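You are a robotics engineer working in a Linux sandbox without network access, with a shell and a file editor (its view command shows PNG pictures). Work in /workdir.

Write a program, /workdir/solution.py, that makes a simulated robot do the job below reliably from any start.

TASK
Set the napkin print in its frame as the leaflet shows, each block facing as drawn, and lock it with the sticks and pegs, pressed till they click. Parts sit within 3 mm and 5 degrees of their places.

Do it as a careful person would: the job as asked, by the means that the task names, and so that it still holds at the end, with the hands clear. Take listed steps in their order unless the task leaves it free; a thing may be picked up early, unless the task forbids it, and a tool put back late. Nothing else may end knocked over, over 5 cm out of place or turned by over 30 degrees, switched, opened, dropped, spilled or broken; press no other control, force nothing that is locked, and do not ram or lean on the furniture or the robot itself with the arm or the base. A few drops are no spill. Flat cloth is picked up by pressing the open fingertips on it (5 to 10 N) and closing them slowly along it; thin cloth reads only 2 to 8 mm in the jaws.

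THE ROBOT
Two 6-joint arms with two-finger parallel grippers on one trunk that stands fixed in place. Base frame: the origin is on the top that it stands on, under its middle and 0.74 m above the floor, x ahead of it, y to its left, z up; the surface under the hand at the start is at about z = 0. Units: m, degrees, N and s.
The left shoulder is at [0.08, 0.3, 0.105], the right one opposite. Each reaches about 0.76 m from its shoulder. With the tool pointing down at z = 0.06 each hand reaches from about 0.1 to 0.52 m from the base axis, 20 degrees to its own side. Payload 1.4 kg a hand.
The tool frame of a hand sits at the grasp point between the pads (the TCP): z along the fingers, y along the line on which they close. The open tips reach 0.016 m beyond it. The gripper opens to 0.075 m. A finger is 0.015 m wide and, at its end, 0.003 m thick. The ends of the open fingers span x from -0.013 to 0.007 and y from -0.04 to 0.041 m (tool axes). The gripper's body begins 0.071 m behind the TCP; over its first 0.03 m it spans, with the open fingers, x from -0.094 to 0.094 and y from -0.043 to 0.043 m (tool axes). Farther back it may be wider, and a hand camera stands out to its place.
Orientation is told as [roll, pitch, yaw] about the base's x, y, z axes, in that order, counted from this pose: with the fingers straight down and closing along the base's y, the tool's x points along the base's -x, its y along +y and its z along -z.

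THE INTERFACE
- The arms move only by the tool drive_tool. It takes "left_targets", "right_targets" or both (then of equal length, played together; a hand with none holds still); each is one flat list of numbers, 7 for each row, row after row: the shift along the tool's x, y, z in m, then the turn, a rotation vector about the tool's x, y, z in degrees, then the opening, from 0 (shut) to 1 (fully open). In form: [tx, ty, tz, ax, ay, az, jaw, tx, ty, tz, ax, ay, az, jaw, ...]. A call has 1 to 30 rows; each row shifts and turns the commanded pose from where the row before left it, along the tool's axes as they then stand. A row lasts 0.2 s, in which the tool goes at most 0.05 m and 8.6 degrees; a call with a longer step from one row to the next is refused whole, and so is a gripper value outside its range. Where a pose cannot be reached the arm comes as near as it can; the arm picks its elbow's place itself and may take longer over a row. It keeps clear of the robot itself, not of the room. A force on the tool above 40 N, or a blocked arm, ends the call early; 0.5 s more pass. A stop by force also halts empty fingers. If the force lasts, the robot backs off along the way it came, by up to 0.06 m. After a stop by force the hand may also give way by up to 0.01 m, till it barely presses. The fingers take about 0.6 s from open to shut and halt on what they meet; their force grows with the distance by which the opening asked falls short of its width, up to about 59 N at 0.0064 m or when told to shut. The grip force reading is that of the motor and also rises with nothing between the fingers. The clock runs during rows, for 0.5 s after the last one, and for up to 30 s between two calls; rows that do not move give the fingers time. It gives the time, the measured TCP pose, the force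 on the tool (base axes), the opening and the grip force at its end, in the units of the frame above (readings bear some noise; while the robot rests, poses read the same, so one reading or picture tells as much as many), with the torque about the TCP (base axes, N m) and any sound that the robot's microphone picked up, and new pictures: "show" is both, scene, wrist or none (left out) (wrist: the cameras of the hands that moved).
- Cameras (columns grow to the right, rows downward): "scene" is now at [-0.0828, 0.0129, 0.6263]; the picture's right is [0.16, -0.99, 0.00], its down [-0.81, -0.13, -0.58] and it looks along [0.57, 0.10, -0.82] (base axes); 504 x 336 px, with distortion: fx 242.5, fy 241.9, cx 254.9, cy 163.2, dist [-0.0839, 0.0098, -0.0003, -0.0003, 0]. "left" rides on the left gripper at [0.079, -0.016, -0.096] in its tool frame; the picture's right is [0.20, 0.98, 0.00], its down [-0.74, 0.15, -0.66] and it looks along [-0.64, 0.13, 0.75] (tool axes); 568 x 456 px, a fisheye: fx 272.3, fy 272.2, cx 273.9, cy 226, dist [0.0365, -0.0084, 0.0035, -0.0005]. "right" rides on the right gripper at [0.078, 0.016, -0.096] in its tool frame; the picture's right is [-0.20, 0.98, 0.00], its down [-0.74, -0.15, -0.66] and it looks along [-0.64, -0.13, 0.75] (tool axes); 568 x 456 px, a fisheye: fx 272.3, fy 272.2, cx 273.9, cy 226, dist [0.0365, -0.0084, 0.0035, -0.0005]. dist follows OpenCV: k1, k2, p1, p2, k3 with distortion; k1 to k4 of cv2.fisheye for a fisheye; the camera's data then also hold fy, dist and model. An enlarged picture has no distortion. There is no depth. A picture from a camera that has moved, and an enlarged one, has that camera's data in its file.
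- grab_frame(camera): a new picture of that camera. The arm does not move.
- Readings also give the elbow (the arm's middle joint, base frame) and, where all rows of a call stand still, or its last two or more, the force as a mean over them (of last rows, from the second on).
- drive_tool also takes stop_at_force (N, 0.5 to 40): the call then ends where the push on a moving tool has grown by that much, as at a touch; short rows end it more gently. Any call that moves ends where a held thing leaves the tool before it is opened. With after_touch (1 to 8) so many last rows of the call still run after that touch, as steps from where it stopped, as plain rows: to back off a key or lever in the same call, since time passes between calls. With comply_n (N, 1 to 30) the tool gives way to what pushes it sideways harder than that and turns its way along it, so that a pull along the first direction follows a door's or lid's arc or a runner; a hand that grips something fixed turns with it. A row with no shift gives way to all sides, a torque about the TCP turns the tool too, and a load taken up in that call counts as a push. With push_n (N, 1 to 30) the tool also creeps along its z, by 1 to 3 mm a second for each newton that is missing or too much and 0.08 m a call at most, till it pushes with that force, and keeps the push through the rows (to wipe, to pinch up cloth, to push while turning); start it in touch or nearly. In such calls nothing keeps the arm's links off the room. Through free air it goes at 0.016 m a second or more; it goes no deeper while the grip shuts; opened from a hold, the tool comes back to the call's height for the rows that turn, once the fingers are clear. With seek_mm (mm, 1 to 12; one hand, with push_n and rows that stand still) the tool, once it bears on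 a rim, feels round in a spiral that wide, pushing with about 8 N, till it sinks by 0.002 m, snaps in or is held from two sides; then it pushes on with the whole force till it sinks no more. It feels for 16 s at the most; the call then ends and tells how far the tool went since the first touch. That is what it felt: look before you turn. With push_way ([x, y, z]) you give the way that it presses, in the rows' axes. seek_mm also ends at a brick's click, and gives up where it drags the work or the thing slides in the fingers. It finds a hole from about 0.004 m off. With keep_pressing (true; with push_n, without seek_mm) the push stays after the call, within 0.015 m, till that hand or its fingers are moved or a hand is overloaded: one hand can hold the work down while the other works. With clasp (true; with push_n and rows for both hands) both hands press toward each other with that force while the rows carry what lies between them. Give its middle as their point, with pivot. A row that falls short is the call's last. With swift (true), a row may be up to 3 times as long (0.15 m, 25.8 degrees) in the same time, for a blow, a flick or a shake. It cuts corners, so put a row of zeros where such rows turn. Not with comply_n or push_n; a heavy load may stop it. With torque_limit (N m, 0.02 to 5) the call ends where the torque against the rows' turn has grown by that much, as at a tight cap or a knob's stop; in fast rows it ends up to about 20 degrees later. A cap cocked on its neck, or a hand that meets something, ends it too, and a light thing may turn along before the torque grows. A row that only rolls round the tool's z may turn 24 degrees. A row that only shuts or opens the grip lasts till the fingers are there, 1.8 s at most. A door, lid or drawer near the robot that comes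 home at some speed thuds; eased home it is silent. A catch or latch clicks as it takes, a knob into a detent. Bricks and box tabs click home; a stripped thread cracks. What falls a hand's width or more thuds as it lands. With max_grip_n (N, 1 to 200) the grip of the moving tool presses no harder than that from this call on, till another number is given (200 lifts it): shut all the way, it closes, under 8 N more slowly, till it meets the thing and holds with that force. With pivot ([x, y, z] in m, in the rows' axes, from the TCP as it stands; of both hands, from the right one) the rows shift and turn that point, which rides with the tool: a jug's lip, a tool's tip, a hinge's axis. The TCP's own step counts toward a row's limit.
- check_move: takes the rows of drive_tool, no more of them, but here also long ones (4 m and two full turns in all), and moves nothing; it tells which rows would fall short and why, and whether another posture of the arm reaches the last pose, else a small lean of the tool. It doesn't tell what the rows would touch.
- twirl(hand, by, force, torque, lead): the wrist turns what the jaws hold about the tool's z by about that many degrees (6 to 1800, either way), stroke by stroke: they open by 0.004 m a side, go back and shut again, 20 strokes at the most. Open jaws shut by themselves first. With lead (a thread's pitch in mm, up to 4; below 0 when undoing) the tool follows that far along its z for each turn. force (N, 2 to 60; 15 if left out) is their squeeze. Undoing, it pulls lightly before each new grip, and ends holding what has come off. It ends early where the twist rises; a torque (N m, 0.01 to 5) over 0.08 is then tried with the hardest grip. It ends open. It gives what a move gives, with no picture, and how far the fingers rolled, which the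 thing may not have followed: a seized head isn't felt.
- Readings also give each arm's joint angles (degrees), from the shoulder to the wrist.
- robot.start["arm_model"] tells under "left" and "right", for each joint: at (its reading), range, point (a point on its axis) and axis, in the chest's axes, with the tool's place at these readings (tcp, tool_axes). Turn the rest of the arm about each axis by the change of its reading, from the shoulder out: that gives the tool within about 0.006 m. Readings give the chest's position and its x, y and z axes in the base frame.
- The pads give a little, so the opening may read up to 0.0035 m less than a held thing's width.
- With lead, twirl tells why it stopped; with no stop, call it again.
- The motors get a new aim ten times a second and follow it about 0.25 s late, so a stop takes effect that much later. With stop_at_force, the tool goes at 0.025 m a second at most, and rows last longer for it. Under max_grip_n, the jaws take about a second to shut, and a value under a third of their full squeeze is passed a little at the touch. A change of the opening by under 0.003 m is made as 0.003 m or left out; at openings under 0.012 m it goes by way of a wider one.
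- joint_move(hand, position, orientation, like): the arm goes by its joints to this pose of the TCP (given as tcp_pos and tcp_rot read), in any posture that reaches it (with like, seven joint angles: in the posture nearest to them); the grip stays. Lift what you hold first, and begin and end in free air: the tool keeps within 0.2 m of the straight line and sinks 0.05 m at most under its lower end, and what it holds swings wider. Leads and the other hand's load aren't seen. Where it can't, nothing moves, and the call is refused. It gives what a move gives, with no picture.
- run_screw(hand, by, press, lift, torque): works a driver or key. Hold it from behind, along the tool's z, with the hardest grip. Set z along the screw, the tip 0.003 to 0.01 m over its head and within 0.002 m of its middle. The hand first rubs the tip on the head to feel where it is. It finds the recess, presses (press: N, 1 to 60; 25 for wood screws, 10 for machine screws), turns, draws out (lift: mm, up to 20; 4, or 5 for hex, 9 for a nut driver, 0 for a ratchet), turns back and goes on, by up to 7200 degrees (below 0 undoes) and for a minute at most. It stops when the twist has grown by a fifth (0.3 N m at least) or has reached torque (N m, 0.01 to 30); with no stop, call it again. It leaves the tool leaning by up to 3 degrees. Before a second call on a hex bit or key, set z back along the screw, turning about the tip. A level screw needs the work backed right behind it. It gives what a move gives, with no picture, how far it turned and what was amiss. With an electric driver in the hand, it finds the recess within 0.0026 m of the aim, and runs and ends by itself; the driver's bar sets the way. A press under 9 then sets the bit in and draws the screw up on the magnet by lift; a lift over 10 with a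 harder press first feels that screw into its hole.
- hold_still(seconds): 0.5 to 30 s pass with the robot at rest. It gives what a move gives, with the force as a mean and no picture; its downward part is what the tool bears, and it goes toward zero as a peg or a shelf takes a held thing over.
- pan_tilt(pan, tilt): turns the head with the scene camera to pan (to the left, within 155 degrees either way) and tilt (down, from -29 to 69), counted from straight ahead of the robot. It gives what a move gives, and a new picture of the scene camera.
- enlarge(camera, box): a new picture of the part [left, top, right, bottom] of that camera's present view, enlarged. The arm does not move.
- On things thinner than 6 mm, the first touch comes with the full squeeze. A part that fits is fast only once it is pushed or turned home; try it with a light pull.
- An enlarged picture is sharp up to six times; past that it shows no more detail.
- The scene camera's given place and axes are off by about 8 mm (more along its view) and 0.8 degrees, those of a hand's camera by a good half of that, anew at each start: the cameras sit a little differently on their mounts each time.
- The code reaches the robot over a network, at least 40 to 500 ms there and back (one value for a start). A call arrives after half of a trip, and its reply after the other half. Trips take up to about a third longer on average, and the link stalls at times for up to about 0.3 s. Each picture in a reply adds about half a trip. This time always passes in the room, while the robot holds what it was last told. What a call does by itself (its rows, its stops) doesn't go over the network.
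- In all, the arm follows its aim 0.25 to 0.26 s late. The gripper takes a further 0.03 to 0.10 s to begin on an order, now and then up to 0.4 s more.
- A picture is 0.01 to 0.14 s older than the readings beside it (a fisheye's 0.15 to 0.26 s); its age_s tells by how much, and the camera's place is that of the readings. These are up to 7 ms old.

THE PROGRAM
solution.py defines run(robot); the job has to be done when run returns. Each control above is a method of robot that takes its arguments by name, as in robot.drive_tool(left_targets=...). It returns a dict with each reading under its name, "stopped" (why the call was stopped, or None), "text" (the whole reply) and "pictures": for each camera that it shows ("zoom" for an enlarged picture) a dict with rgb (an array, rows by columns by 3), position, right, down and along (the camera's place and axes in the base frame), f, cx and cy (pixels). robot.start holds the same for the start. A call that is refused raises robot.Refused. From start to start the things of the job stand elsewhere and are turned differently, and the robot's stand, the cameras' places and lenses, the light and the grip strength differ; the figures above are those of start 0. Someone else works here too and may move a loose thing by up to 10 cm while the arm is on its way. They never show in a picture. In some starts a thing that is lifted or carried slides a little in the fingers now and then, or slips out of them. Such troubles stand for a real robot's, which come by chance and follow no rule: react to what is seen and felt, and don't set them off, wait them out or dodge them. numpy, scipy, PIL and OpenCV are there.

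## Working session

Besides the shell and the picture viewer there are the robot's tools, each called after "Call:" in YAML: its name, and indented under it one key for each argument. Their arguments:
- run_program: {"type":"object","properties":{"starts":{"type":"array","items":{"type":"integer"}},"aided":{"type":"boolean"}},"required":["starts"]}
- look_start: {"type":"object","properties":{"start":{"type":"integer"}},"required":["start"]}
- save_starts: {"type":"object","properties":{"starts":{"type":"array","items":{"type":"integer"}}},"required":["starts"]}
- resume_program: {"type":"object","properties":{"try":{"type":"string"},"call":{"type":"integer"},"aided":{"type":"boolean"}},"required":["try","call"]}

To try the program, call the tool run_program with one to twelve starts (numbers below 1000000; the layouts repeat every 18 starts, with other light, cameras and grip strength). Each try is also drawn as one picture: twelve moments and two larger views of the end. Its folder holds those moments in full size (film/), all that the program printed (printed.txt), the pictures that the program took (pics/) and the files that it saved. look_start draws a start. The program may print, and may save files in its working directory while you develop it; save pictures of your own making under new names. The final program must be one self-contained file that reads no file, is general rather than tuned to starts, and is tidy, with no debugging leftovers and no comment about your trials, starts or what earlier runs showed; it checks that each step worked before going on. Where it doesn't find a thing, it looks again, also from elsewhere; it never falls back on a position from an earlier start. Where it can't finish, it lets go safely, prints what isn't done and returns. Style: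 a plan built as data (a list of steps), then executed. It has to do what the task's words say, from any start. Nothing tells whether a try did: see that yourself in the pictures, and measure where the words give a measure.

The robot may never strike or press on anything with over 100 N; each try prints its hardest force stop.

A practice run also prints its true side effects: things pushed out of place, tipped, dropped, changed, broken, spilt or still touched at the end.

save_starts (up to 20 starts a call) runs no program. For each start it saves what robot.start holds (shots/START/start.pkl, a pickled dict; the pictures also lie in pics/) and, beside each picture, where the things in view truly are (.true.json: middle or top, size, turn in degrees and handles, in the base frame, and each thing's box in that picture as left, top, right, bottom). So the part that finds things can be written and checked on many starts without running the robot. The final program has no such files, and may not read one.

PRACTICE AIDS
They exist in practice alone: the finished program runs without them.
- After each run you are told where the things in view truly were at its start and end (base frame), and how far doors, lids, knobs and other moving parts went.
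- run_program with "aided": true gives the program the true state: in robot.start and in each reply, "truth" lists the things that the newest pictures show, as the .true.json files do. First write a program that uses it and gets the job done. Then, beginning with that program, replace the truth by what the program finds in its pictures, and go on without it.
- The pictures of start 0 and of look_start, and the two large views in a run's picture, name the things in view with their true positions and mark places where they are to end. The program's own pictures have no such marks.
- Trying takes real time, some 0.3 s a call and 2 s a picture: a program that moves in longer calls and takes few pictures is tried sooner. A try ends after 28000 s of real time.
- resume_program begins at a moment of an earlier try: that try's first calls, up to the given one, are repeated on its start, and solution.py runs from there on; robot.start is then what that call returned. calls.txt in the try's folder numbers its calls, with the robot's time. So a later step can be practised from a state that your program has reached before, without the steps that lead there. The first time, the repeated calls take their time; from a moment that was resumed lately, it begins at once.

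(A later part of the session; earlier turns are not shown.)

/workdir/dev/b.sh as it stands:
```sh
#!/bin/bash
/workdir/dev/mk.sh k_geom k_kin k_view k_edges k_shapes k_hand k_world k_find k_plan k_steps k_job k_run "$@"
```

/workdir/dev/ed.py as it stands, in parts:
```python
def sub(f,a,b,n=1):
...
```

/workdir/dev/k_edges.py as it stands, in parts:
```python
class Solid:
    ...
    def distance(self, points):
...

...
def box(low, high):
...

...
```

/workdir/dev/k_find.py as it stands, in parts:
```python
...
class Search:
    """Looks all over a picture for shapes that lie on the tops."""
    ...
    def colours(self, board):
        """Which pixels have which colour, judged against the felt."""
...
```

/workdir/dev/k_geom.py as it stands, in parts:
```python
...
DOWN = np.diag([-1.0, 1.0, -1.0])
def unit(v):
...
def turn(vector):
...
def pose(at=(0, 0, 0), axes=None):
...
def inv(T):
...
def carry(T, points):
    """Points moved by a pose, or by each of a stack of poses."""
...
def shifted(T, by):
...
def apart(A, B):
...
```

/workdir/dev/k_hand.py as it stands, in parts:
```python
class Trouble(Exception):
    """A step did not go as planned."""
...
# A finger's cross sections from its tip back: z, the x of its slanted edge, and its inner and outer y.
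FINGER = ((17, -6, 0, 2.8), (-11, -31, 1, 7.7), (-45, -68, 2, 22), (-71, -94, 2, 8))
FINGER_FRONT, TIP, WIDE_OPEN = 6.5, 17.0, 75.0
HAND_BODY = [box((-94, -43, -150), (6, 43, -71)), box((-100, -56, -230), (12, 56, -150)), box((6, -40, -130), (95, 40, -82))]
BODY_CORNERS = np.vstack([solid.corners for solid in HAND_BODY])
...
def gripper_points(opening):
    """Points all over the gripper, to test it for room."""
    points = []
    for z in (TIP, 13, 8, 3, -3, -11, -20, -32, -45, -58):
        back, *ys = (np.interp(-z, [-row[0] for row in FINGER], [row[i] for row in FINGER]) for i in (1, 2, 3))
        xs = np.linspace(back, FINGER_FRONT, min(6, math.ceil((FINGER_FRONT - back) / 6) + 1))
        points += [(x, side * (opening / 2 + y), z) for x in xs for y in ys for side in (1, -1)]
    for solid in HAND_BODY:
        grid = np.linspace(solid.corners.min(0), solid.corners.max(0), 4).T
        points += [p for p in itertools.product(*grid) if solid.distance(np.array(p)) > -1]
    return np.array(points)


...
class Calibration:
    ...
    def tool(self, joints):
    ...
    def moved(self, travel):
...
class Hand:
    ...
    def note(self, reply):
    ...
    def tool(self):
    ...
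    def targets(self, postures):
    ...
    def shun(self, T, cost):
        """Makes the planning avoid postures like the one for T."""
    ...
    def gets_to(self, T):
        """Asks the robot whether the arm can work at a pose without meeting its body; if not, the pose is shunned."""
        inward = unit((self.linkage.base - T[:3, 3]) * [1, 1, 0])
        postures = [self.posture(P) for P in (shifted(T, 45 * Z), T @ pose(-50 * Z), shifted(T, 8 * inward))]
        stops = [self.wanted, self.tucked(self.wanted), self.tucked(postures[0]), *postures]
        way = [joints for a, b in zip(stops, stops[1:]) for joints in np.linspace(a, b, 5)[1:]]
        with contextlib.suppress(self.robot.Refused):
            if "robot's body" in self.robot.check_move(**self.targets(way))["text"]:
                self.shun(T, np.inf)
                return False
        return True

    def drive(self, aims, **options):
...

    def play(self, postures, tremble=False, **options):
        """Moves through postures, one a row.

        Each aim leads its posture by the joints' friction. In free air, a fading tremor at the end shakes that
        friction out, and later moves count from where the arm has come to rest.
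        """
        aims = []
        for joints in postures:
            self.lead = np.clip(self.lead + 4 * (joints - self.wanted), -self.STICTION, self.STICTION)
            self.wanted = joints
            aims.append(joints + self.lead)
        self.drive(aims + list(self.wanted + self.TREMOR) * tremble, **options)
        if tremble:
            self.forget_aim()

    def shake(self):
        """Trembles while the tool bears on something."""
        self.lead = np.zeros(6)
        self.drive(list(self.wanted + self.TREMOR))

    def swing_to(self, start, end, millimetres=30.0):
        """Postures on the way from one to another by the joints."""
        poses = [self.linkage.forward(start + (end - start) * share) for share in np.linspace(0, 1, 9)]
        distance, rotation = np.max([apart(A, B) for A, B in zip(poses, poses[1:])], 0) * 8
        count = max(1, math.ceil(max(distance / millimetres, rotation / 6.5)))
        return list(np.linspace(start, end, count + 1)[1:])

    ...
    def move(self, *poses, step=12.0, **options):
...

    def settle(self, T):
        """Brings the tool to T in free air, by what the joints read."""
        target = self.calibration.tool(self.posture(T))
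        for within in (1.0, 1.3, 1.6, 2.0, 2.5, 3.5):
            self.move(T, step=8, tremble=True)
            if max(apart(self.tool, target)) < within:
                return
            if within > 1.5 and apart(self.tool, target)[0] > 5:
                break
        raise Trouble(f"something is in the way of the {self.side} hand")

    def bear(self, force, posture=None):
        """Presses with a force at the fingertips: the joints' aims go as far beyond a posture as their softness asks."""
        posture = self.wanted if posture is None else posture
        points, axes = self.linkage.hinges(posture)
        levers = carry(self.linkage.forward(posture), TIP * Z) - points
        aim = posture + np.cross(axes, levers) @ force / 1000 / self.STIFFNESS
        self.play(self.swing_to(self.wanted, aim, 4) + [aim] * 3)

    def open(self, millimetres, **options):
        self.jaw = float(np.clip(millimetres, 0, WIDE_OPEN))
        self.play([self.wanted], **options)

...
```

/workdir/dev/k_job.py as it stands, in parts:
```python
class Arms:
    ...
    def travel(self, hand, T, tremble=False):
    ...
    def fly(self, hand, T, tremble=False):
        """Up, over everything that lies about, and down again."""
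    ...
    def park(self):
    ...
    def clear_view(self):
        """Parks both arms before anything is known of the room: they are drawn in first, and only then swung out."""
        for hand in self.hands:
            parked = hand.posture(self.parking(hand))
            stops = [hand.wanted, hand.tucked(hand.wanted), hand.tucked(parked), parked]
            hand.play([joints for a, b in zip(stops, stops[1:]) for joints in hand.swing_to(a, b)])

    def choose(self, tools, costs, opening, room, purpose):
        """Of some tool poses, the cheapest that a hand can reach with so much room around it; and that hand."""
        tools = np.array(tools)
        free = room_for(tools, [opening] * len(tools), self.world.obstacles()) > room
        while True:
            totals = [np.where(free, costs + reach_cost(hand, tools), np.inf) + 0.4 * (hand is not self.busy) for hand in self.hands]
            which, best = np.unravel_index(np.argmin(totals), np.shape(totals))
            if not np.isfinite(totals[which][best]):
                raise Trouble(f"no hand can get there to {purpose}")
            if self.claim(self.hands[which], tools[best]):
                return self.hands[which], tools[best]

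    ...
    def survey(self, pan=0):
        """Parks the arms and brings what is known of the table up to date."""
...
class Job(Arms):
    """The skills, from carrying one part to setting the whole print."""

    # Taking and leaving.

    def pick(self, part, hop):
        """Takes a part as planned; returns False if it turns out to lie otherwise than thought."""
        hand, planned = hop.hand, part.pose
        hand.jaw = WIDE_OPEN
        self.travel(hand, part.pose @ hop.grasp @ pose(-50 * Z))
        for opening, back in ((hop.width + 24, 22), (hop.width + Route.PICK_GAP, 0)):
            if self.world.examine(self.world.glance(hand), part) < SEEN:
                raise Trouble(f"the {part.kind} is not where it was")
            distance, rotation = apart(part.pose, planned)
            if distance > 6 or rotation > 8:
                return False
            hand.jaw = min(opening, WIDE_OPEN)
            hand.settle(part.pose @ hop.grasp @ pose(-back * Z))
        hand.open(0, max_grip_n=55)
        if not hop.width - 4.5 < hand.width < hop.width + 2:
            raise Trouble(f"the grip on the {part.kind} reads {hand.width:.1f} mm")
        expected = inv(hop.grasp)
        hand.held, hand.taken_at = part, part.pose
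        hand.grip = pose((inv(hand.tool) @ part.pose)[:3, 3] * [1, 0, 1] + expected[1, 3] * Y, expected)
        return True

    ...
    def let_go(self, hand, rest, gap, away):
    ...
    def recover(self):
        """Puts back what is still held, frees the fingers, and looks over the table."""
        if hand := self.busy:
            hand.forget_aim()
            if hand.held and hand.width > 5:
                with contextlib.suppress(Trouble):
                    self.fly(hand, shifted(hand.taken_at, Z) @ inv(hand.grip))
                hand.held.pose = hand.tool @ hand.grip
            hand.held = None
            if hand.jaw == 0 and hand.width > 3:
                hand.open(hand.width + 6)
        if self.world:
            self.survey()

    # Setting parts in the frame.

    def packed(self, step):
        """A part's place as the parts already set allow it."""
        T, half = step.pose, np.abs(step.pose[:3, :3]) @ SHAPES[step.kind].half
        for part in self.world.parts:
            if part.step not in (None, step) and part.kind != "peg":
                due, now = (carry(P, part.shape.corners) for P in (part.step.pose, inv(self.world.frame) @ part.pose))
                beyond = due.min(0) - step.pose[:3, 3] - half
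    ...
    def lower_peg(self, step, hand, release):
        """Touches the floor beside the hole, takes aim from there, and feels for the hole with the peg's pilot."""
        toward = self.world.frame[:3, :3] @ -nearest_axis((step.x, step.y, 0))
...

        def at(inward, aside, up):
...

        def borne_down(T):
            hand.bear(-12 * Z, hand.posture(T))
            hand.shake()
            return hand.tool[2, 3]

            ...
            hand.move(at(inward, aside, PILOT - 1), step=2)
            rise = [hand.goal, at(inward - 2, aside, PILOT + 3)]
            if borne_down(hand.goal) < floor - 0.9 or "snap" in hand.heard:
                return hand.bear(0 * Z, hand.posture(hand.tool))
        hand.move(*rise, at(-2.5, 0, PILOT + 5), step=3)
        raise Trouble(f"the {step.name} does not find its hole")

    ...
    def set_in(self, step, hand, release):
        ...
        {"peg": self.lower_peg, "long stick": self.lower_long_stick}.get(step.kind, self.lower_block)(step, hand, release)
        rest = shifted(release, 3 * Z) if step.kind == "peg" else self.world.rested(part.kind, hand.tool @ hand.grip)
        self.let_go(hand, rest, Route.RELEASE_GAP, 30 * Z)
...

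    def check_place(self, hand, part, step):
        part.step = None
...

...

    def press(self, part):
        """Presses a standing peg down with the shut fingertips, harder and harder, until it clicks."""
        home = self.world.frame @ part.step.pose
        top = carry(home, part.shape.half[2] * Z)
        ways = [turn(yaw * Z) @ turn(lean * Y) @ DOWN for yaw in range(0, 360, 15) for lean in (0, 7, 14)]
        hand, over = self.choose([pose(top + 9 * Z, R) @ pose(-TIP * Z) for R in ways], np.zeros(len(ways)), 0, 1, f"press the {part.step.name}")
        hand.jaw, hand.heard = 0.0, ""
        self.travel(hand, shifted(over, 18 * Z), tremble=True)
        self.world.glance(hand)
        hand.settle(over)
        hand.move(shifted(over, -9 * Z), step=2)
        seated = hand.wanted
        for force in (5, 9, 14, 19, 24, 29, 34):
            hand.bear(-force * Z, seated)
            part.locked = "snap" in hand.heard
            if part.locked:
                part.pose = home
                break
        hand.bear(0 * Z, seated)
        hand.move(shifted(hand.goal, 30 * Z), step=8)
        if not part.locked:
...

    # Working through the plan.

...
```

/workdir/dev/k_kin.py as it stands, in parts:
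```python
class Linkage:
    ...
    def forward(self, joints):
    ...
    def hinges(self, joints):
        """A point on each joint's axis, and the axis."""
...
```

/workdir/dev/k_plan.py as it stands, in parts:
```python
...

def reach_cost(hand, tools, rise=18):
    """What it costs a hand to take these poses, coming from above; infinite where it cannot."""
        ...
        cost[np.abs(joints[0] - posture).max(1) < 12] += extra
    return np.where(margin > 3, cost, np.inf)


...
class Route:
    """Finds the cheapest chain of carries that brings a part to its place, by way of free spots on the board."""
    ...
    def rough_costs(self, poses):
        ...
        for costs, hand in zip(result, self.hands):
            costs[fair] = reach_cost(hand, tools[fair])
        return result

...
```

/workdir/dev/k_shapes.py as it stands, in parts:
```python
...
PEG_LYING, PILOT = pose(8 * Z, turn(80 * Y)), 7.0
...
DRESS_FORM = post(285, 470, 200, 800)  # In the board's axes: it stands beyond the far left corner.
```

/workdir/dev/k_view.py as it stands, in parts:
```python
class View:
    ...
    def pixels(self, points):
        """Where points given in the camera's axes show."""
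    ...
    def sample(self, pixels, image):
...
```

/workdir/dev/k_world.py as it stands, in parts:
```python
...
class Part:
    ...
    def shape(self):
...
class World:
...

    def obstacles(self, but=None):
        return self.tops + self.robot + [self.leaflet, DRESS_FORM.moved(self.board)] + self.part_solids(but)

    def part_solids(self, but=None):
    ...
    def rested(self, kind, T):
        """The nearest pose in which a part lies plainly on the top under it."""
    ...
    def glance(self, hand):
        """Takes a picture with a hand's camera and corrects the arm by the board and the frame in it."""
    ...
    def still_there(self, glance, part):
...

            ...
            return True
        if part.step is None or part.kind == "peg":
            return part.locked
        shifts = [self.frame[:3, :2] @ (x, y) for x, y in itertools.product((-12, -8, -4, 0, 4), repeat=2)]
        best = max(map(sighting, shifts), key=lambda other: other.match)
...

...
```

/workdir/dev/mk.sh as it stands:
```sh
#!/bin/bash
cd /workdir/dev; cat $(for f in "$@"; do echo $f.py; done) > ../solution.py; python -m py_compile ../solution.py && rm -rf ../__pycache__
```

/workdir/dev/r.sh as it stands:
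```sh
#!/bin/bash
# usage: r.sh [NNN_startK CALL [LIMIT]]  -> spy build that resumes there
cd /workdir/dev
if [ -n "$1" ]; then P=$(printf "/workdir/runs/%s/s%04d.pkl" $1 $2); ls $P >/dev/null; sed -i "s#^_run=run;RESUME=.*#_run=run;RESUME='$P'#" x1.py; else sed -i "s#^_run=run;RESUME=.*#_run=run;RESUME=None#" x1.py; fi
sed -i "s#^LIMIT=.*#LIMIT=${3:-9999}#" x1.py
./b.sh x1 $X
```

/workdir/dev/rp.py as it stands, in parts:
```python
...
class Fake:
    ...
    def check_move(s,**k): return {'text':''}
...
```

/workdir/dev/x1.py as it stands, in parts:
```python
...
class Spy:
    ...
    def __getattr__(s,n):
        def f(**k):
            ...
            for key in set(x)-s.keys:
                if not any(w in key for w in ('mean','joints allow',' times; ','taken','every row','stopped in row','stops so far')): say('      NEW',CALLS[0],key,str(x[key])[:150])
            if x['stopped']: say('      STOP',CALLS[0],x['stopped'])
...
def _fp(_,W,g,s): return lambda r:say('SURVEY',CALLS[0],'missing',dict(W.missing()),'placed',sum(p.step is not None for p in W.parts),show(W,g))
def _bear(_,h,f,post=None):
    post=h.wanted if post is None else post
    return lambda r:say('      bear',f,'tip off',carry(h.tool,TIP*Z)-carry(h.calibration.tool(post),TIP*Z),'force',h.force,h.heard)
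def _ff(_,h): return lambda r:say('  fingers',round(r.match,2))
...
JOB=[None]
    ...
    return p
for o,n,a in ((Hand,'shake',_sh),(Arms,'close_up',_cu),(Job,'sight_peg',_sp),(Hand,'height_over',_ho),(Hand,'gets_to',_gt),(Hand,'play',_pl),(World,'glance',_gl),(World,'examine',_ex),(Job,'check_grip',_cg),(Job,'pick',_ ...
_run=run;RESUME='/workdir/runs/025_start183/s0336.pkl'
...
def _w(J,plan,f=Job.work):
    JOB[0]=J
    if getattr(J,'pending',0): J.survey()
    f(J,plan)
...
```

```bash
cd /workdir; grep -v glance runs/026_start183/log.txt | cut -c1-220
```

```text
rque: [0.0, 0.02, 0.0]
right_width: 0.0
right_gripper_force: 45.8
right_joint angles: [-100.1, 19.0, 0.0, 80.1, 79.0, 92.2, -0.3]
right_elbow: [0.042, -0.4041, 0.3548]
chest position: [0.0001, -0.0002, 0.105]
chest axes: [[1.0, 0.0, 0.0], [0.0, 1.0, 0.0], [0.0, 0.0, 1.0]]
head pan, tilt: [0.0, 58.1]
jm [-0.04 -0.02 -0.43  0.09  0.03  0.03] [-0.5  1.3  1.7  0.4  0.1  0.1] load [ 0.    6.61  4.04 -0.11 -0.03  0.01]
still [ 0.1  -0.03 -0.36  0.13  0.13 -0.03] [ 0.   0.9  1.6  0.2  0.2 -0.1] load [ 0.    6.61  4.04 -0.11 -0.03  0.01]
Traceback (most recent call last):
  File "solution.py", line 2163, in run
    try: _run(r)
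         ~~~~^^^
  File "solution.py", line 2052, in run
    job.work(PLAN)
    ~~~~~~~~^^^^^^
  File "solution.py", line 2177, in _exp
    h.aim=T;h.wanted=q;h.drive([q]*3);off(q,'still');h.shake();off(q,'shake');h.shake();off(q,'shake')
                                                     ~~~~~~~^^
  File "solution.py", line 2105, in g
    if pre: pre(r)
            ~~~^^^
  File "solution.py", line 2138, in <lambda>
    def _sh(_,h): return lambda r:say('      shaken',h.tool[2,3].round(1),(inv(JOB[0].world.frame)@h.tool@h.grip)[:3,3])
                                                                               ^^^^^^^^^^^^
AttributeError: 'NoneType' object has no attribute 'world'
```

```bash
cd /workdir/dev; sed -i "s/^def _sh(_,h): return lambda r:say/def _sh(_,h): return lambda r:h.held and say/" x1.py; X=x4 ./r.sh 025_start183 336 520
```

```text
(no output)
```

Call:
resume_program:
  try: "025_start183"
  call: 336

```text
start 183: the program ran to its end; ended at 1126 s after 150 calls; force stops 0; side effects: none; picture: runs/027_start183/film.png
truly, at the start (base frame, m): corner block middle [0.183, 0.165, 0.018], turned -41.0 degrees; corner block middle [0.485, 0.3, 0.012], turned 52.0 degrees; corner block middle [0.262, 0.36, 0.021], turned 87.0 degrees; corner block middle [0.284, 0.237, 0.021], turned -109.0 degrees; long border block middle [0.363, 0.26, 0.021], turned 117.0 degrees; long border block middle [0.233, 0.456, 0.021], turned 5.0 degrees; short border block middle [0.245, -0.065, 0.021], turned 0.0 degrees; short border block middle [0.354, -0.044, 0.021], turned -166.0 degrees; flower block middle [0.261, -0.22, 0.021], turned 61.0 degrees; long locking stick middle [0.419, 0.033, 0.018], turned -92.0 degrees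; short locking stick middle [0.319, -0.317, 0.005], turned -10.0 degrees; taper peg middle [0.465, -0.213, 0.013], turned -33.0 degrees; taper peg middle [0.422, -0.345, 0.008], turned -58.0 degrees; printing parts board middle [0.325, 0.1, 0.011], turned -90.0 degrees; printing frame middle [0.29, 0.1, 0.019], turned -90.0 degrees; printing leaflet middle [0.627, 0.044, 0.133], turned -80.0 degrees
truly, at the end (base frame, m): corner block middle [0.269, 0.174, 0.03], turned 0.0 degrees; corner block middle [0.249, 0.264, 0.021], turned -179.0 degrees; corner block middle [0.34, 0.173, 0.03], turned -90.0 degrees; corner block middle [0.34, 0.054, 0.03], turned 180.0 degrees; long border block middle [0.269, 0.113, 0.03], turned 90.0 degrees; long border block middle [0.34, 0.114, 0.03], turned -90.0 degrees; short border block middle [0.304, 0.173, 0.03], turned 0.0 degrees; short border block middle [0.304, 0.054, 0.03], turned 180.0 degrees; flower block middle [0.304, 0.114, 0.03], turned -90.0 degrees; long locking stick middle [0.419, 0.033, 0.018], turned -92.0 degrees; short locking stick middle [0.319, -0.317, 0.005], turned -10.0 degrees; taper peg middle [0.465, -0.213, 0.013], turned -31.0 degrees; taper peg middle [0.422, -0.345, 0.008], turned -58.0 degrees; printing frame middle [0.29, 0.1, 0.019], turned -90.0 degrees; printing parts board middle [0.325, 0.1, 0.011], turned -90.0 degrees; dress form middle [0.61, 0.57, 0.03], turned 80.0 degrees
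calls 486 cpu 4
```

```bash
cd /workdir; grep -v glance runs/027_start183/log.txt | tail -n +9 | cut -c1-220
```

```text
jm [ 0.16  0.01 -0.43 -0.02  0.33  0.23] [-0.2  1.8  1.5  0.4  0.4  0.1] load [ 0.    6.61  4.04 -0.11 -0.03  0.01]
still [ 0.   -0.08 -0.33 -0.05  0.03  0.17] [-0.2  1.5  1.5  0.5  0.1  0.2] load [ 0.    6.61  4.04 -0.11 -0.03  0.01]
shake [ 0.11 -0.08  0.39 -0.37  0.11  0.18] [ 0.4  0.1 -1.3  0.   0.1  0.1] load [ 0.    6.61  4.04 -0.11 -0.03  0.01]
shake [-0.01 -0.03  0.2   0.06  0.    0.05] [ 0.1 -1.  -0.5 -0.2 -0.   0.1] load [ 0.    6.61  4.04 -0.11 -0.03  0.01]
jm [ 0.01 -0.08  0.26 -0.04  0.01  0.07] [ 0.2 -0.8 -0.5 -0.1 -0.   0.1] load [ 0.    6.61  4.04 -0.11 -0.03  0.01]
still [ 0.01 -0.08  0.26 -0.04  0.01  0.07] [ 0.2 -0.8 -0.5 -0.1 -0.   0.1] load [ 0.    6.61  4.04 -0.11 -0.03  0.01]
shake [-0.05 -0.09 -0.02  0.14 -0.08 -0.18] [-0.1 -0.5  0.7 -0.  -0.1 -0.1] load [ 0.    6.61  4.04 -0.11 -0.03  0.01]
shake [ 0.06  0.01 -0.07  0.09  0.02 -0.08] [ 0.2 -0.   0.3 -0.   0.  -0.1] load [ 0.    6.61  4.04 -0.11 -0.03  0.01]
arrive [-0.18 -0.4   0.73 -0.01 -0.25 -0.51] [-3.1 -0.2 -0.8 -0.3  0.3 -0.3] load [ 0.    5.62  4.04 -0.12 -0.07  0.01]
  shake [-0.16  0.05 -0.12  0.16 -0.11 -0.1 ] [-0.3  0.5  0.3 -0.1  0.1  0.1] load [ 0.    5.62  4.04 -0.12 -0.07  0.01]
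  shake [ 0.    0.04 -0.22  0.16 -0.04 -0.04] [ 0.3 -0.   0.7 -0.  -0.  -0. ] load [ 0.    5.62  4.04 -0.12 -0.07  0.01]
  shake [-0.05  0.09 -0.41  0.4  -0.02 -0.09] [-0.   0.3  1.4 -0.   0.1 -0. ] load [ 0.    5.62  4.04 -0.12 -0.07  0.01]
arrive [ 0.16  0.37 -1.03  0.81 -0.1   0.22] [ 0.1 -1.6  1.7 -0.1  0.1  0.1] load [ 0.    9.1   4.08  0.01 -0.04  0.01]
  shake [-0.03  0.16 -0.3   0.28  0.08 -0.07] [-0.2  0.5  0.2  0.1  0.1 -0. ] load [ 0.    9.1   4.08  0.01 -0.04  0.01]
  shake [-0.13  0.37  0.05  0.11  0.09 -0.17] [-0.7  1.3 -2.7  0.1  0.5 -0. ] load [ 0.    9.1   4.08  0.01 -0.04  0.01]
  shake [-0.02  0.29 -0.71  0.56  0.08 -0.16] [ 0.   0.5  1.   0.1  0.1 -0.1] load [ 0.    9.1   4.08  0.01 -0.04  0.01]
arrive [ 0.27 -0.27  0.29  0.27 -0.22  0.34] [-3.2  1.   0.7  0.2  0.3  0.1] load [ 0.    6.98  4.04 -0.11  0.01  0.01]
  shake [ 0.03  0.02 -0.11  0.27  0.24 -0.09] [ 0.2  0.9  0.5  0.3 -0.1 -0.1] load [ 0.    6.98  4.04 -0.11  0.01  0.01]
  shake [-0.03  0.07  0.11  0.14 -0.01 -0.06] [-0.3  1.  -0.6  0.3  0.2 -0. ] load [ 0.    6.98  4.04 -0.11  0.01  0.01]
  shake [ 0.1  -0.12  0.2   0.28  0.08  0.07] [-1.2  1.6  0.2  0.4  0.1 -0. ] load [ 0.    6.98  4.04 -0.11  0.01  0.01]
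arrive [ 0.11 -0.4   0.53 -0.22 -0.08 -0.29] [-1.2  0.7  0.7 -0.1 -0.1 -0.4] load [ 0.    9.44  4.74  0.61 -0.04  0.  ]
  shake [-0.22 -0.27 -0.25  0.41 -0.19 -0.13] [ 1.2  1.2  3.1 -0.1  0.1  0. ] load [ 0.    9.44  4.74  0.61 -0.04  0.  ]
  shake [-0.08 -0.02 -0.81  0.85  0.07 -0.18] [ 0.8  0.9  3.6  0.1 -0.1 -0. ] load [ 0.    9.44  4.74  0.61 -0.04  0.  ]
  shake [-0.04 -0.42  0.79 -0.16 -0.14 -0.13] [-0.5  2.1 -0.7  0.2  0.1 -0.1] load [ 0.    9.44  4.74  0.61 -0.04  0.  ]
arrive [-0.3  -0.09 -0.22 -0.05 -0.   -0.  ] [ 0.6  1.3  1.  -0.  -0.4  0.3] load [ 0.    5.48  3.92 -0.2  -0.46  0.11]
  shake [-0.06  0.13 -0.77  0.32 -0.01 -0.08] [ 2.   0.1  2.3 -0.  -0.3 -0. ] load [ 0.    5.48  3.92 -0.2  -0.46  0.11]
  shake [-0.13 -0.06 -0.61  0.2   0.11 -0.17] [ 1.6  0.8  2.7  0.1 -0.4 -0. ] load [ 0.    5.48  3.92 -0.2  -0.46  0.11]
  shake [-0.23  0.07 -0.62  0.28  0.09 -0.17] [ 1.3  1.2  2.2  0.1 -0.2  0.1] load [ 0.    5.48  3.92 -0.2  -0.46  0.11]
arrive [-0.21 -0.2  -0.28  0.19 -0.    0.08] [ 0.1  1.2  2.3  0.1 -0.2  0.3] load [ 0.    1.99  4.83  0.7   0.31 -0.09]
  shake [-0.1  -0.05 -0.28  0.25  0.04 -0.06] [-0.   0.7  1.4  0.1 -0.   0.1] load [ 0.    1.99  4.83  0.7   0.31 -0.09]
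  shake [-0.11  0.12 -0.49  0.19 -0.01 -0.03] [ 0.9  1.2  2.1  0.1 -0.1  0.1] load [ 0.    1.99  4.83  0.7   0.31 -0.09]
  shake [-0.08  0.17 -0.66  0.39  0.07 -0.18] [ 0.8  1.3  2.4  0.2 -0.  -0. ] load [ 0.    1.99  4.83  0.7   0.31 -0.09]
LEAN [0. 1. 0.] 0 down in tool [  0.   -0.4 100. ] model gap [np.float64(10.4), np.float64(5.9), np.float64(1.6), np.float64(1.3), np.float64(1.1)] lowest [ 6.5 -2.8 17. ] force [ 2.4  1.9 11.7] 0.98
LEAN [0. 1. 0.] 25 down in tool [-45.5   0.1  89.1] model gap [np.float64(12.1), np.float64(5.7), np.float64(1.8), np.float64(1.8), np.float64(1.2)] lowest [-6.   2.8 17. ] force [-2.   1.2  8.3] 0.82
LEAN [0. 1. 0.] 35 down in tool [-60.8   0.5  79.4] model gap [np.float64(12.8), np.float64(6.9), np.float64(2.3), np.float64(2.1), np.float64(1.9)] lowest [-6.   2.8 17. ] force [-2.2  0.3  5.3] 0.71
LEAN [0. 1. 0.] 45 down in tool [-73.3  -0.8  68. ] model gap [np.float64(15.2), np.float64(14.8), np.float64(14.3), np.float64(14.0), np.float64(11.8)] lowest [-94. -43. -71.] force [-9.5 -0.5 26.2] 0.83
LEAN [0. 1. 0.] 55 down in tool [-85.   -0.9  52.6] model gap [np.float64(13.0), np.float64(12.6), np.float64(11.8), np.float64(11.2), np.float64(10.4)] lowest [-94. -43. -71.] force [-8.3 -1.4 19.8] 0.88
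LEAN [0. 1. 0.] 65 down in tool [-93.   -0.7  36.8] model gap [np.float64(12.6), np.float64(9.6), np.float64(8.9), np.float64(8.0), np.float64(7.2)] lowest [-94. -43. -71.] force [-7.3 -2.3 16.5] 0.82
LEAN [0. 1. 0.] -40 down in tool [67.3  0.  74. ] model gap [np.float64(12.4), np.float64(6.5), np.float64(1.1), np.float64(1.3), np.float64(1.1)] lowest [ 6.5  2.8 17. ] force [-4.1 -0.2  7. ] 0.55
LEAN [0. 1. 0.] -55 down in tool [81.6 -0.3 57.9] model gap [np.float64(12.8), np.float64(7.1), np.float64(0.3), np.float64(-5.1), np.float64(-7.4)] lowest [ 95. -40. -82.] force [-4.3 -0.7  8.8] 0.0
LEAN [1. 0. 0.] 45 down in tool [ 0.4 74.6 66.6] model gap [np.float64(10.5), np.float64(4.6), np.float64(0.7), np.float64(0.9), np.float64(0.4)] lowest [ 6.5  2.8 17. ] force [-0.1  0.7  3.2] 0.81
LEAN [1. 0. 0.] 60 down in tool [ 0.7 89.2 45.1] model gap [np.float64(11.1), np.float64(5.5), np.float64(0.3), np.float64(0.2), np.float64(-0.1)] lowest [ 6.5  2.8 17. ] force [-1.1 -0.2  6.2] 0.6
```

```bash
cd /workdir/dev; cat > /tmp/e.py <<'EOF'
from ed import sub
def cut(f,a,b,new):
    s=open(f).read();i=s.index(a);j=s.index(b,i);open(f,'w').write(s[:i]+new+s[j:])
sub('k_hand.py','(-45, -68, 2, 22), (-71, -94, 2, 8))','(-49, -96, 2, 22), (-71, -96, 2, 8))')
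sub('k_hand.py','box((6, -40, -130), (95, 40, -82))','box((6, -40, -130), (95, 40, -88))')
sub('k_hand.py','-20, -32, -45, -58):','-20, -30, -40, -49, -60):')
sub('k_hand.py','''if "robot's body" in self.robot.check_move(**self.targets(way))["text"]:''','''if "would meet" in self.robot.check_move(**self.targets(way))["text"]:''')
sub('k_hand.py','without meeting its body;','without meeting the robot itself;')
cut('k_hand.py','    def play(self, postures','    def swing_to','''    def play(self, postures, tremble=False, **options):
        """Moves through postures, one a row.

        Each aim leads its posture by the joints' friction. A fading tremor at the end shakes that friction out.
        """
        aims = []
        for joints in postures:
            self.lead = np.clip(self.lead + 4 * (joints - self.wanted), -self.STICTION, self.STICTION)
            self.wanted = joints
            aims.append(joints + self.lead)
        if tremble:
            aims, self.lead = aims + list(self.wanted + self.TREMOR), np.zeros(6)
        self.drive(aims, **options)

    def anchor(self):
        """Commands the present posture outright, so that the rows, which are only steps, count from a known pose."""
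        T, like = self.linkage.forward(self.wanted), np.array(self.reply[f"{self.side}_joint angles"])
        like[self.linkage.used] = self.wanted
        orientation = Rotation.from_matrix(T[:3, :3] @ DOWN).as_euler("xyz", degrees=True)
        self.note(self.robot.joint_move(hand=self.side, position=(T[:3, 3] / 1000).tolist(), orientation=orientation.tolist(), like=like.tolist()))
        self.aim, self.lead = T, np.zeros(6)

''')
cut('k_hand.py','    def settle(self','    def bear(','''    def settle(self, T):
        """Brings the tool to T in free air, by what the joints read."""
        self.move(T, step=8, tremble=True)
        for within in (1.0, 1.3, 1.6, 2.0, 2.5, 3.5):
            if max(apart(self.tool, self.goal)) < within:
                return
            if within > 1.5 and apart(self.tool, self.goal)[0] > 4.5:
                break
            self.lead = np.clip(self.lead + 0.6 * (self.wanted - self.joints), -1, 1)
            self.drive(list(self.wanted + self.lead + self.TREMOR))
        raise Trouble(f"something is in the way of the {self.side} hand")

''')
cut('k_hand.py','    def bear(','    def open(','''    def bear(self, force, posture=None, tremble=False):
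        """Presses with a force at the fingertips: the joints' aims go as far beyond a posture as their softness asks."""
        posture = self.wanted if posture is None else posture
        points, axes = self.linkage.hinges(posture)
        levers = carry(self.linkage.forward(posture), TIP * Z) - points
        aim = posture + np.cross(axes, levers) @ force / 1000 / self.STIFFNESS
        self.play(self.swing_to(self.wanted, aim, 4) + [aim] * 3, tremble)

    def press(self, T):
        """Presses straight down from the pose T, harder and harder, eases off, and tells whether something has clicked."""
        def upright():
            return self.posture(shifted(T, (self.tool - T)[2, 3] * Z))

        drift = np.zeros(6)
        for force in (10, 15, 20, 24, 28, 32):
            if "snap" not in self.heard:
                self.bear(-force * Z, upright() - drift)
                drift += 0.5 * (self.joints - upright())
        self.bear(0 * Z, upright())
        return "snap" in self.heard

''')
sub('k_job.py','''            hand.play([joints for a, b in zip(stops, stops[1:]) for joints in hand.swing_to(a, b)])
''','''            hand.play([joints for a, b in zip(stops, stops[1:]) for joints in hand.swing_to(a, b)])
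            hand.anchor()
''')
cut('k_job.py','        if hand := self.busy:','    # Setting parts','''        if hand := self.busy:
            hand.play(hand.swing_to(hand.wanted, hand.joints, 8))
            if hand.held and hand.width > 5:
                with contextlib.suppress(Trouble):
                    self.fly(hand, shifted(hand.taken_at, Z) @ inv(hand.grip))
                hand.held.pose = hand.tool @ hand.grip
            hand.held = None
            if hand.jaw == 0 and hand.width > 3:
                hand.open(hand.width + 6)
            self.park()
            hand.anchor()
        if self.world:
            self.survey()

''')
sub('k_job.py','''            hand.bear(-12 * Z, hand.posture(T))
            hand.shake()
''','''            hand.bear(-12 * Z, hand.posture(T), tremble=True)
''')
sub('k_job.py','''            rise = [hand.goal, at(inward - 2, aside, PILOT + 3)]
            if borne_down(hand.goal) < floor - 0.9 or "snap" in hand.heard:
                return hand.bear(0 * Z, hand.posture(hand.tool))
''','''            rise = [hand.goal, at(inward - 2, aside, PILOT + 3)]
            if borne_down(hand.goal) < floor - 0.9 or "snap" in hand.heard:
                hand.held.locked = hand.press(rise[0])
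                return
''')
sub('k_job.py',"feels for the hole with the peg's pilot.","feels for the hole with the peg's pilot, and presses.")
cut('k_job.py','        rest = shifted(release, 3 * Z) if','    def check_place','''        rest = shifted(release, 3 * Z * (not part.locked)) if step.kind == "peg" else self.world.rested(part.kind, hand.tool @ hand.grip)
        self.let_go(hand, rest, Route.RELEASE_GAP, 30 * Z)
        part.step, part.pushes = step, 0
        if step.kind != "peg":
            self.check_place(hand, part, step)
        elif not part.locked:
            raise Trouble(f"the {step.name} does not click")

''')
cut('k_job.py','    def press(self, part):','    # Working through','''    def press(self, part):
        """Takes a peg that stands loose in its hole by the head and presses it until it clicks."""
        home = self.world.frame @ part.step.pose
        ways = [turn(yaw * Z) @ turn(lean * Y) @ DOWN for yaw in range(0, 360, 15) for lean in (0, -10, -20)]
        tools = [pose(carry(home, 15 * Z), R) @ pose(-TIP * Z) for R in ways]
        hand, seated = self.choose(tools, np.zeros(len(ways)), 34, 1, f"press the {part.step.name}")
        hand.jaw, hand.heard = 34.0, ""
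        self.travel(hand, shifted(seated, 35 * Z), tremble=True)
        self.world.glance(hand)
        hand.settle(shifted(seated, 3 * Z))
        hand.open(0, max_grip_n=self.GRIP)
        part.locked = hand.width > 15 and hand.press(hand.tool)
        hand.open(34)
        hand.move(shifted(hand.goal, 35 * Z), step=8)
        if not part.locked:
            hand.shun(seated, 0.4)
            raise Trouble(f"the {part.step.name} does not click")
        part.pose = home

''')
sub('k_job.py','hand.open(0, max_grip_n=55)','hand.open(0, max_grip_n=self.GRIP)')
sub('k_job.py','''setting the whole print."""
''','''setting the whole print."""

    GRIP = 55
''')
sub('k_job.py','costs + reach_cost(hand, tools)','costs + reach_cost(self.world, hand, tools)')
sub('k_plan.py','reach_cost(hand, tools[fair])','reach_cost(self.world, hand, tools[fair])')
sub('k_plan.py','def reach_cost(hand, tools, rise=18):','def reach_cost(world, hand, tools, rise=18):')
sub('k_plan.py','''    return np.where(margin > 3, cost, np.inf)''','''    wrists = tools[:, :3, :3] @ hand.linkage.wrist + tools[:, :3, 3]
    housings = wrists + 41 * unit((wrists - hand.linkage.base) * [1, 1, 0])
    room = np.min([solid.distance(housings) for solid in world.furniture()], 0)
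    return np.where((margin > 3) & (room > 70), cost, np.inf)''')
sub('k_world.py','''    def obstacles(self, but=None):
        return self.tops + self.robot + [self.leaflet, DRESS_FORM.moved(self.board)] + self.part_solids(but)
''','''    def furniture(self):
        return [self.leaflet, DRESS_FORM.moved(self.board)]

    def obstacles(self, but=None):
        return self.tops + self.robot + self.furniture() + self.part_solids(but)
''')
sub('k_world.py','''        if part.step is None or part.kind == "peg":
            return part.locked
''','''        if part.step is None:
            return False
        if part.kind == "peg":
            head = glance.view.pixels(carry(inv(glance.camera) @ part.pose, part.shape.paint[part.shape.paint[:, 2] > 10]))
            return part.locked or glance.view.sample(head, np.float32(Search(glance).colours(self.board)["gold"])).mean() > 0.4
''')
sub('x1.py',"((Hand,'shake',_sh),(Arms","((Arms")
sub('x1.py',"def _bear(_,h,f,post=None):","def _bear(_,h,f,post=None,**k):")
sub('x1.py',"'force',h.force,h.heard)","'force',h.force,h.heard,(inv(JOB[0].world.frame)@h.tool@h.grip)[:3,3] if h.held else '',h.tool[2,3].round(1))")
sub('x1.py',"'joints allow',","'joints allow','would fall short',")
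EOF
PYTHONPATH=. python /tmp/e.py && ./r.sh 025_start183 629 740; grep -n "forget_aim\|shake" k_*.py
```

```text
k_hand.py:127:        self.forget_aim()
k_hand.py:140:    def forget_aim(self):
k_hand.py:195:                self.forget_aim()
k_hand.py:201:        Each aim leads its posture by the joints' friction. A fading tremor at the end shakes that friction out.
```

```bash
cd /workdir/dev; sed -i "s/^    if getattr(J,'pending',0): J.survey()/    if RESUME and int(RESUME[14:17])<28: J.park();[h.anchor() for h in J.hands]/" x1.py; ./r.sh 025_start183 629 760; grep -n "RESUME\[14" x1.py
```

```text
97:    if RESUME and int(RESUME[14:17])<28: J.park();[h.anchor() for h in J.hands]
```

Call:
resume_program:
  try: "025_start183"
  call: 629

```text
start 183: the program ran to its end; ended at 1679 s after 91 calls; force stops 0; side effects: none; picture: runs/028_start183/film.png
truly, at the start (base frame, m): corner block middle [0.183, 0.165, 0.018], turned -41.0 degrees; corner block middle [0.485, 0.3, 0.012], turned 52.0 degrees; corner block middle [0.262, 0.36, 0.021], turned 87.0 degrees; corner block middle [0.284, 0.237, 0.021], turned -109.0 degrees; long border block middle [0.363, 0.26, 0.021], turned 117.0 degrees; long border block middle [0.233, 0.456, 0.021], turned 5.0 degrees; short border block middle [0.245, -0.065, 0.021], turned 0.0 degrees; short border block middle [0.354, -0.044, 0.021], turned -166.0 degrees; flower block middle [0.261, -0.22, 0.021], turned 61.0 degrees; long locking stick middle [0.419, 0.033, 0.018], turned -92.0 degrees; short locking stick middle [0.319, -0.317, 0.005], turned -10.0 degrees; taper peg middle [0.465, -0.213, 0.013], turned -33.0 degrees; taper peg middle [0.422, -0.345, 0.008], turned -58.0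 degrees; printing parts board middle [0.325, 0.1, 0.011], turned -90.0 degrees; printing frame middle [0.29, 0.1, 0.019], turned -90.0 degrees; printing leaflet middle [0.627, 0.044, 0.133], turned -80.0 degrees
truly, at the end (base frame, m): corner block middle [0.268, 0.173, 0.03], turned 0.0 degrees; corner block middle [0.268, 0.053, 0.03], turned 90.0 degrees; corner block middle [0.34, 0.173, 0.03], turned -90.0 degrees; corner block middle [0.34, 0.054, 0.03], turned -180.0 degrees; long border block middle [0.268, 0.113, 0.03], turned 90.0 degrees; long border block middle [0.34, 0.113, 0.03], turned -90.0 degrees; short border block middle [0.304, 0.173, 0.03], turned 0.0 degrees; short border block middle [0.304, 0.054, 0.03], turned -180.0 degrees; flower block middle [0.304, 0.113, 0.03], turned -90.0 degrees; long locking stick middle [0.251, 0.099, 0.027], turned -90.0 degrees; short locking stick middle [0.304, 0.036, 0.027], turned 0.0 degrees; taper peg middle [0.239, 0.113, 0.035], turned -78.0 degrees; taper peg middle [0.303, 0.024, 0.035], turned -62.0 degrees
The print is set and locked.
calls 720 cpu 11
```

```bash
cd /workdir; grep -v "glance\|examine" runs/028_start183/log.txt | cut -c1-220
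```

```text
FETCH near peg call 633 t 1472.7 cpu 1
  pick peg right cost 3.1 at [ 469.9 -215.2   13. ] lean 33 30 tip 17.0 to [-51.8  13.   26.4] final
    grip 0.88 [-0.8 -0.  -0.1 -0.1 -0.8 -0. ] w 19.4 v003
    sight 0.49 0.8 [-0.   0.5  2.   0.6 -0.8  0. ] v004
      height over 6.7 [-1.4  7.7]
      bear [ -0.  -0. -12.] tip off [-0.9 -1.8 -1.6] force [-0.4 -1.4 10.1]  [-54.   18.8  30.5] 66.0
      bear [-0. -0. -2.] tip off [-0.8 -0.1  1.2] force [1.  1.1 0.3]  [-54.   20.7  33.3] 68.7
      height over 6.9 [-2.2  7.7]
    sight 0.62 0.79 [ 0.8  0.1  0.  -0.9 -0.3 -0. ] v005
      bear [ -0.  -0. -12.] tip off [-0.3 -1.9 -5.1] force [1.8 1.9 9.6]  [-52.1  10.9  27.3] 62.7
      bear [ -0.  -0. -10.] tip off [-0.4 -1.8  0.1] force [1.9 1.9 9.7]  [-52.2  11.2  27.5] 62.8
      NEW 667 heard snap
      bear [ -0.  -0. -15.] tip off [-0.9 -3.5 -4.9] force [-1.4 -1.  13.3] snap [-52.5  10.3  22.7] 58.1
      bear [0. 0. 0.] tip off [-0.6  0.2  4.1] force [-1.  -1.7 -1.1] snap [-52.4  13.2  26.9] 62.2
FETCH right peg call 670 t 1568.8 cpu 3
  pick peg right cost 3.8 at [ 425.5 -347.9    8. ] lean 35 45 tip 7.5 to [ 13.  -75.8  26.4] final
    grip 0.84 [-1.4 -0.1  0.6 -0.1  1.9 -0.1] w 19.5 v008
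    sight 0.73 0.84 [ 0.3 -0.9  1.5 -1.4 -1.5 -0. ] v009
      height over 7.5 [-8.1 -1.6]
      bear [ -0.  -0. -12.] tip off [-0.  -1.7 -1.9] force [-4.9 -1.7 11.4] snap [  4.8 -79.1  31.1] 64.3
      bear [-0. -0. -2.] tip off [-0.4  0.1  1.2] force [0.8 0.1 1.3] snap [  4.4 -77.3  34.1] 67.3
      height over 7.7 [-8.6 -1.4]
    sight 0.66 0.85 [ 0.9 -0.4  0.  -0.8  0.1  0. ] v010
      bear [ -0.  -0. -12.] tip off [-0.1 -2.2 -4.9] force [-2.6 -0.4  9.6]  [ 12.9 -78.2  27.5] 61.6
      bear [ -0.  -0. -10.] tip off [-1.2 -1.   0.1] force [ 1.7  0.5 10.3]  [ 11.8 -76.9  27.8] 61.8
      bear [ -0.  -0. -15.] tip off [-1.1 -2.5 -2.2] force [-1.8 -0.5 16.3]  [ 12.6 -77.9  25.7] 59.8
      NEW 704 heard snap
      bear [ -0.  -0. -20.] tip off [-1.9 -3.3 -4.2] force [-1.6 -1.  19.8] snap [ 11.9 -77.7  21.8] 55.9
      bear [0. 0. 0.] tip off [-0.6  0.3  5. ] force [ 1.9 -0.6  0.5] snap [ 12.3 -75.4  26.9] 60.8
SURVEY 720 missing {} placed 13 v011
```

```bash
cd /workdir; ls dev; wc -l dev/k_*.py; cat dev/r.sh dev/b.sh; ls runs | tail -8
```

```text
b.sh
base0.py
cam0.py
draw.py
e1.py
e2.py
e3.py
e4.py
e5.py
e6.py
e7.py
ed.py
hand0.py
k_edges.py
k_find.py
k_geom.py
k_hand.py
k_job.py
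k_kin.py
k_plan.py
k_run.py
k_shapes.py
k_steps.py
k_view.py
k_world.py
load.py
mk.sh
mont.py
r.sh
rp.py
x0.py
x1.py
x2.py
x3.py
x4.py
   223 dev/k_edges.py
   187 dev/k_find.py
    97 dev/k_geom.py
   286 dev/k_hand.py
   499 dev/k_job.py
    76 dev/k_kin.py
   180 dev/k_plan.py
    15 dev/k_run.py
   191 dev/k_shapes.py
    37 dev/k_steps.py
    58 dev/k_view.py
   236 dev/k_world.py
  2085 total
#!/bin/bash
# usage: r.sh [NNN_startK CALL [LIMIT]]  -> spy build that resumes there
cd /workdir/dev
if [ -n "$1" ]; then P=$(printf "/workdir/runs/%s/s%04d.pkl" $1 $2); ls $P >/dev/null; sed -i "s#^_run=run;RESUME=.*#_run=run;RESUME='$P'#" x1.py; else sed -i "s#^_run=run;RESUME=.*#_run=run;RESUME=None#" x1.py; fi
sed -i "s#^LIMIT=.*#LIMIT=${3:-9999}#" x1.py
./b.sh x1 $X
#!/bin/bash
/workdir/dev/mk.sh k_geom k_kin k_view k_edges k_shapes k_hand k_world k_find k_plan k_steps k_job k_run "$@"
024_start144
025_start181
025_start182
025_start183
025_start185
026_start183
027_start183
028_start183
```

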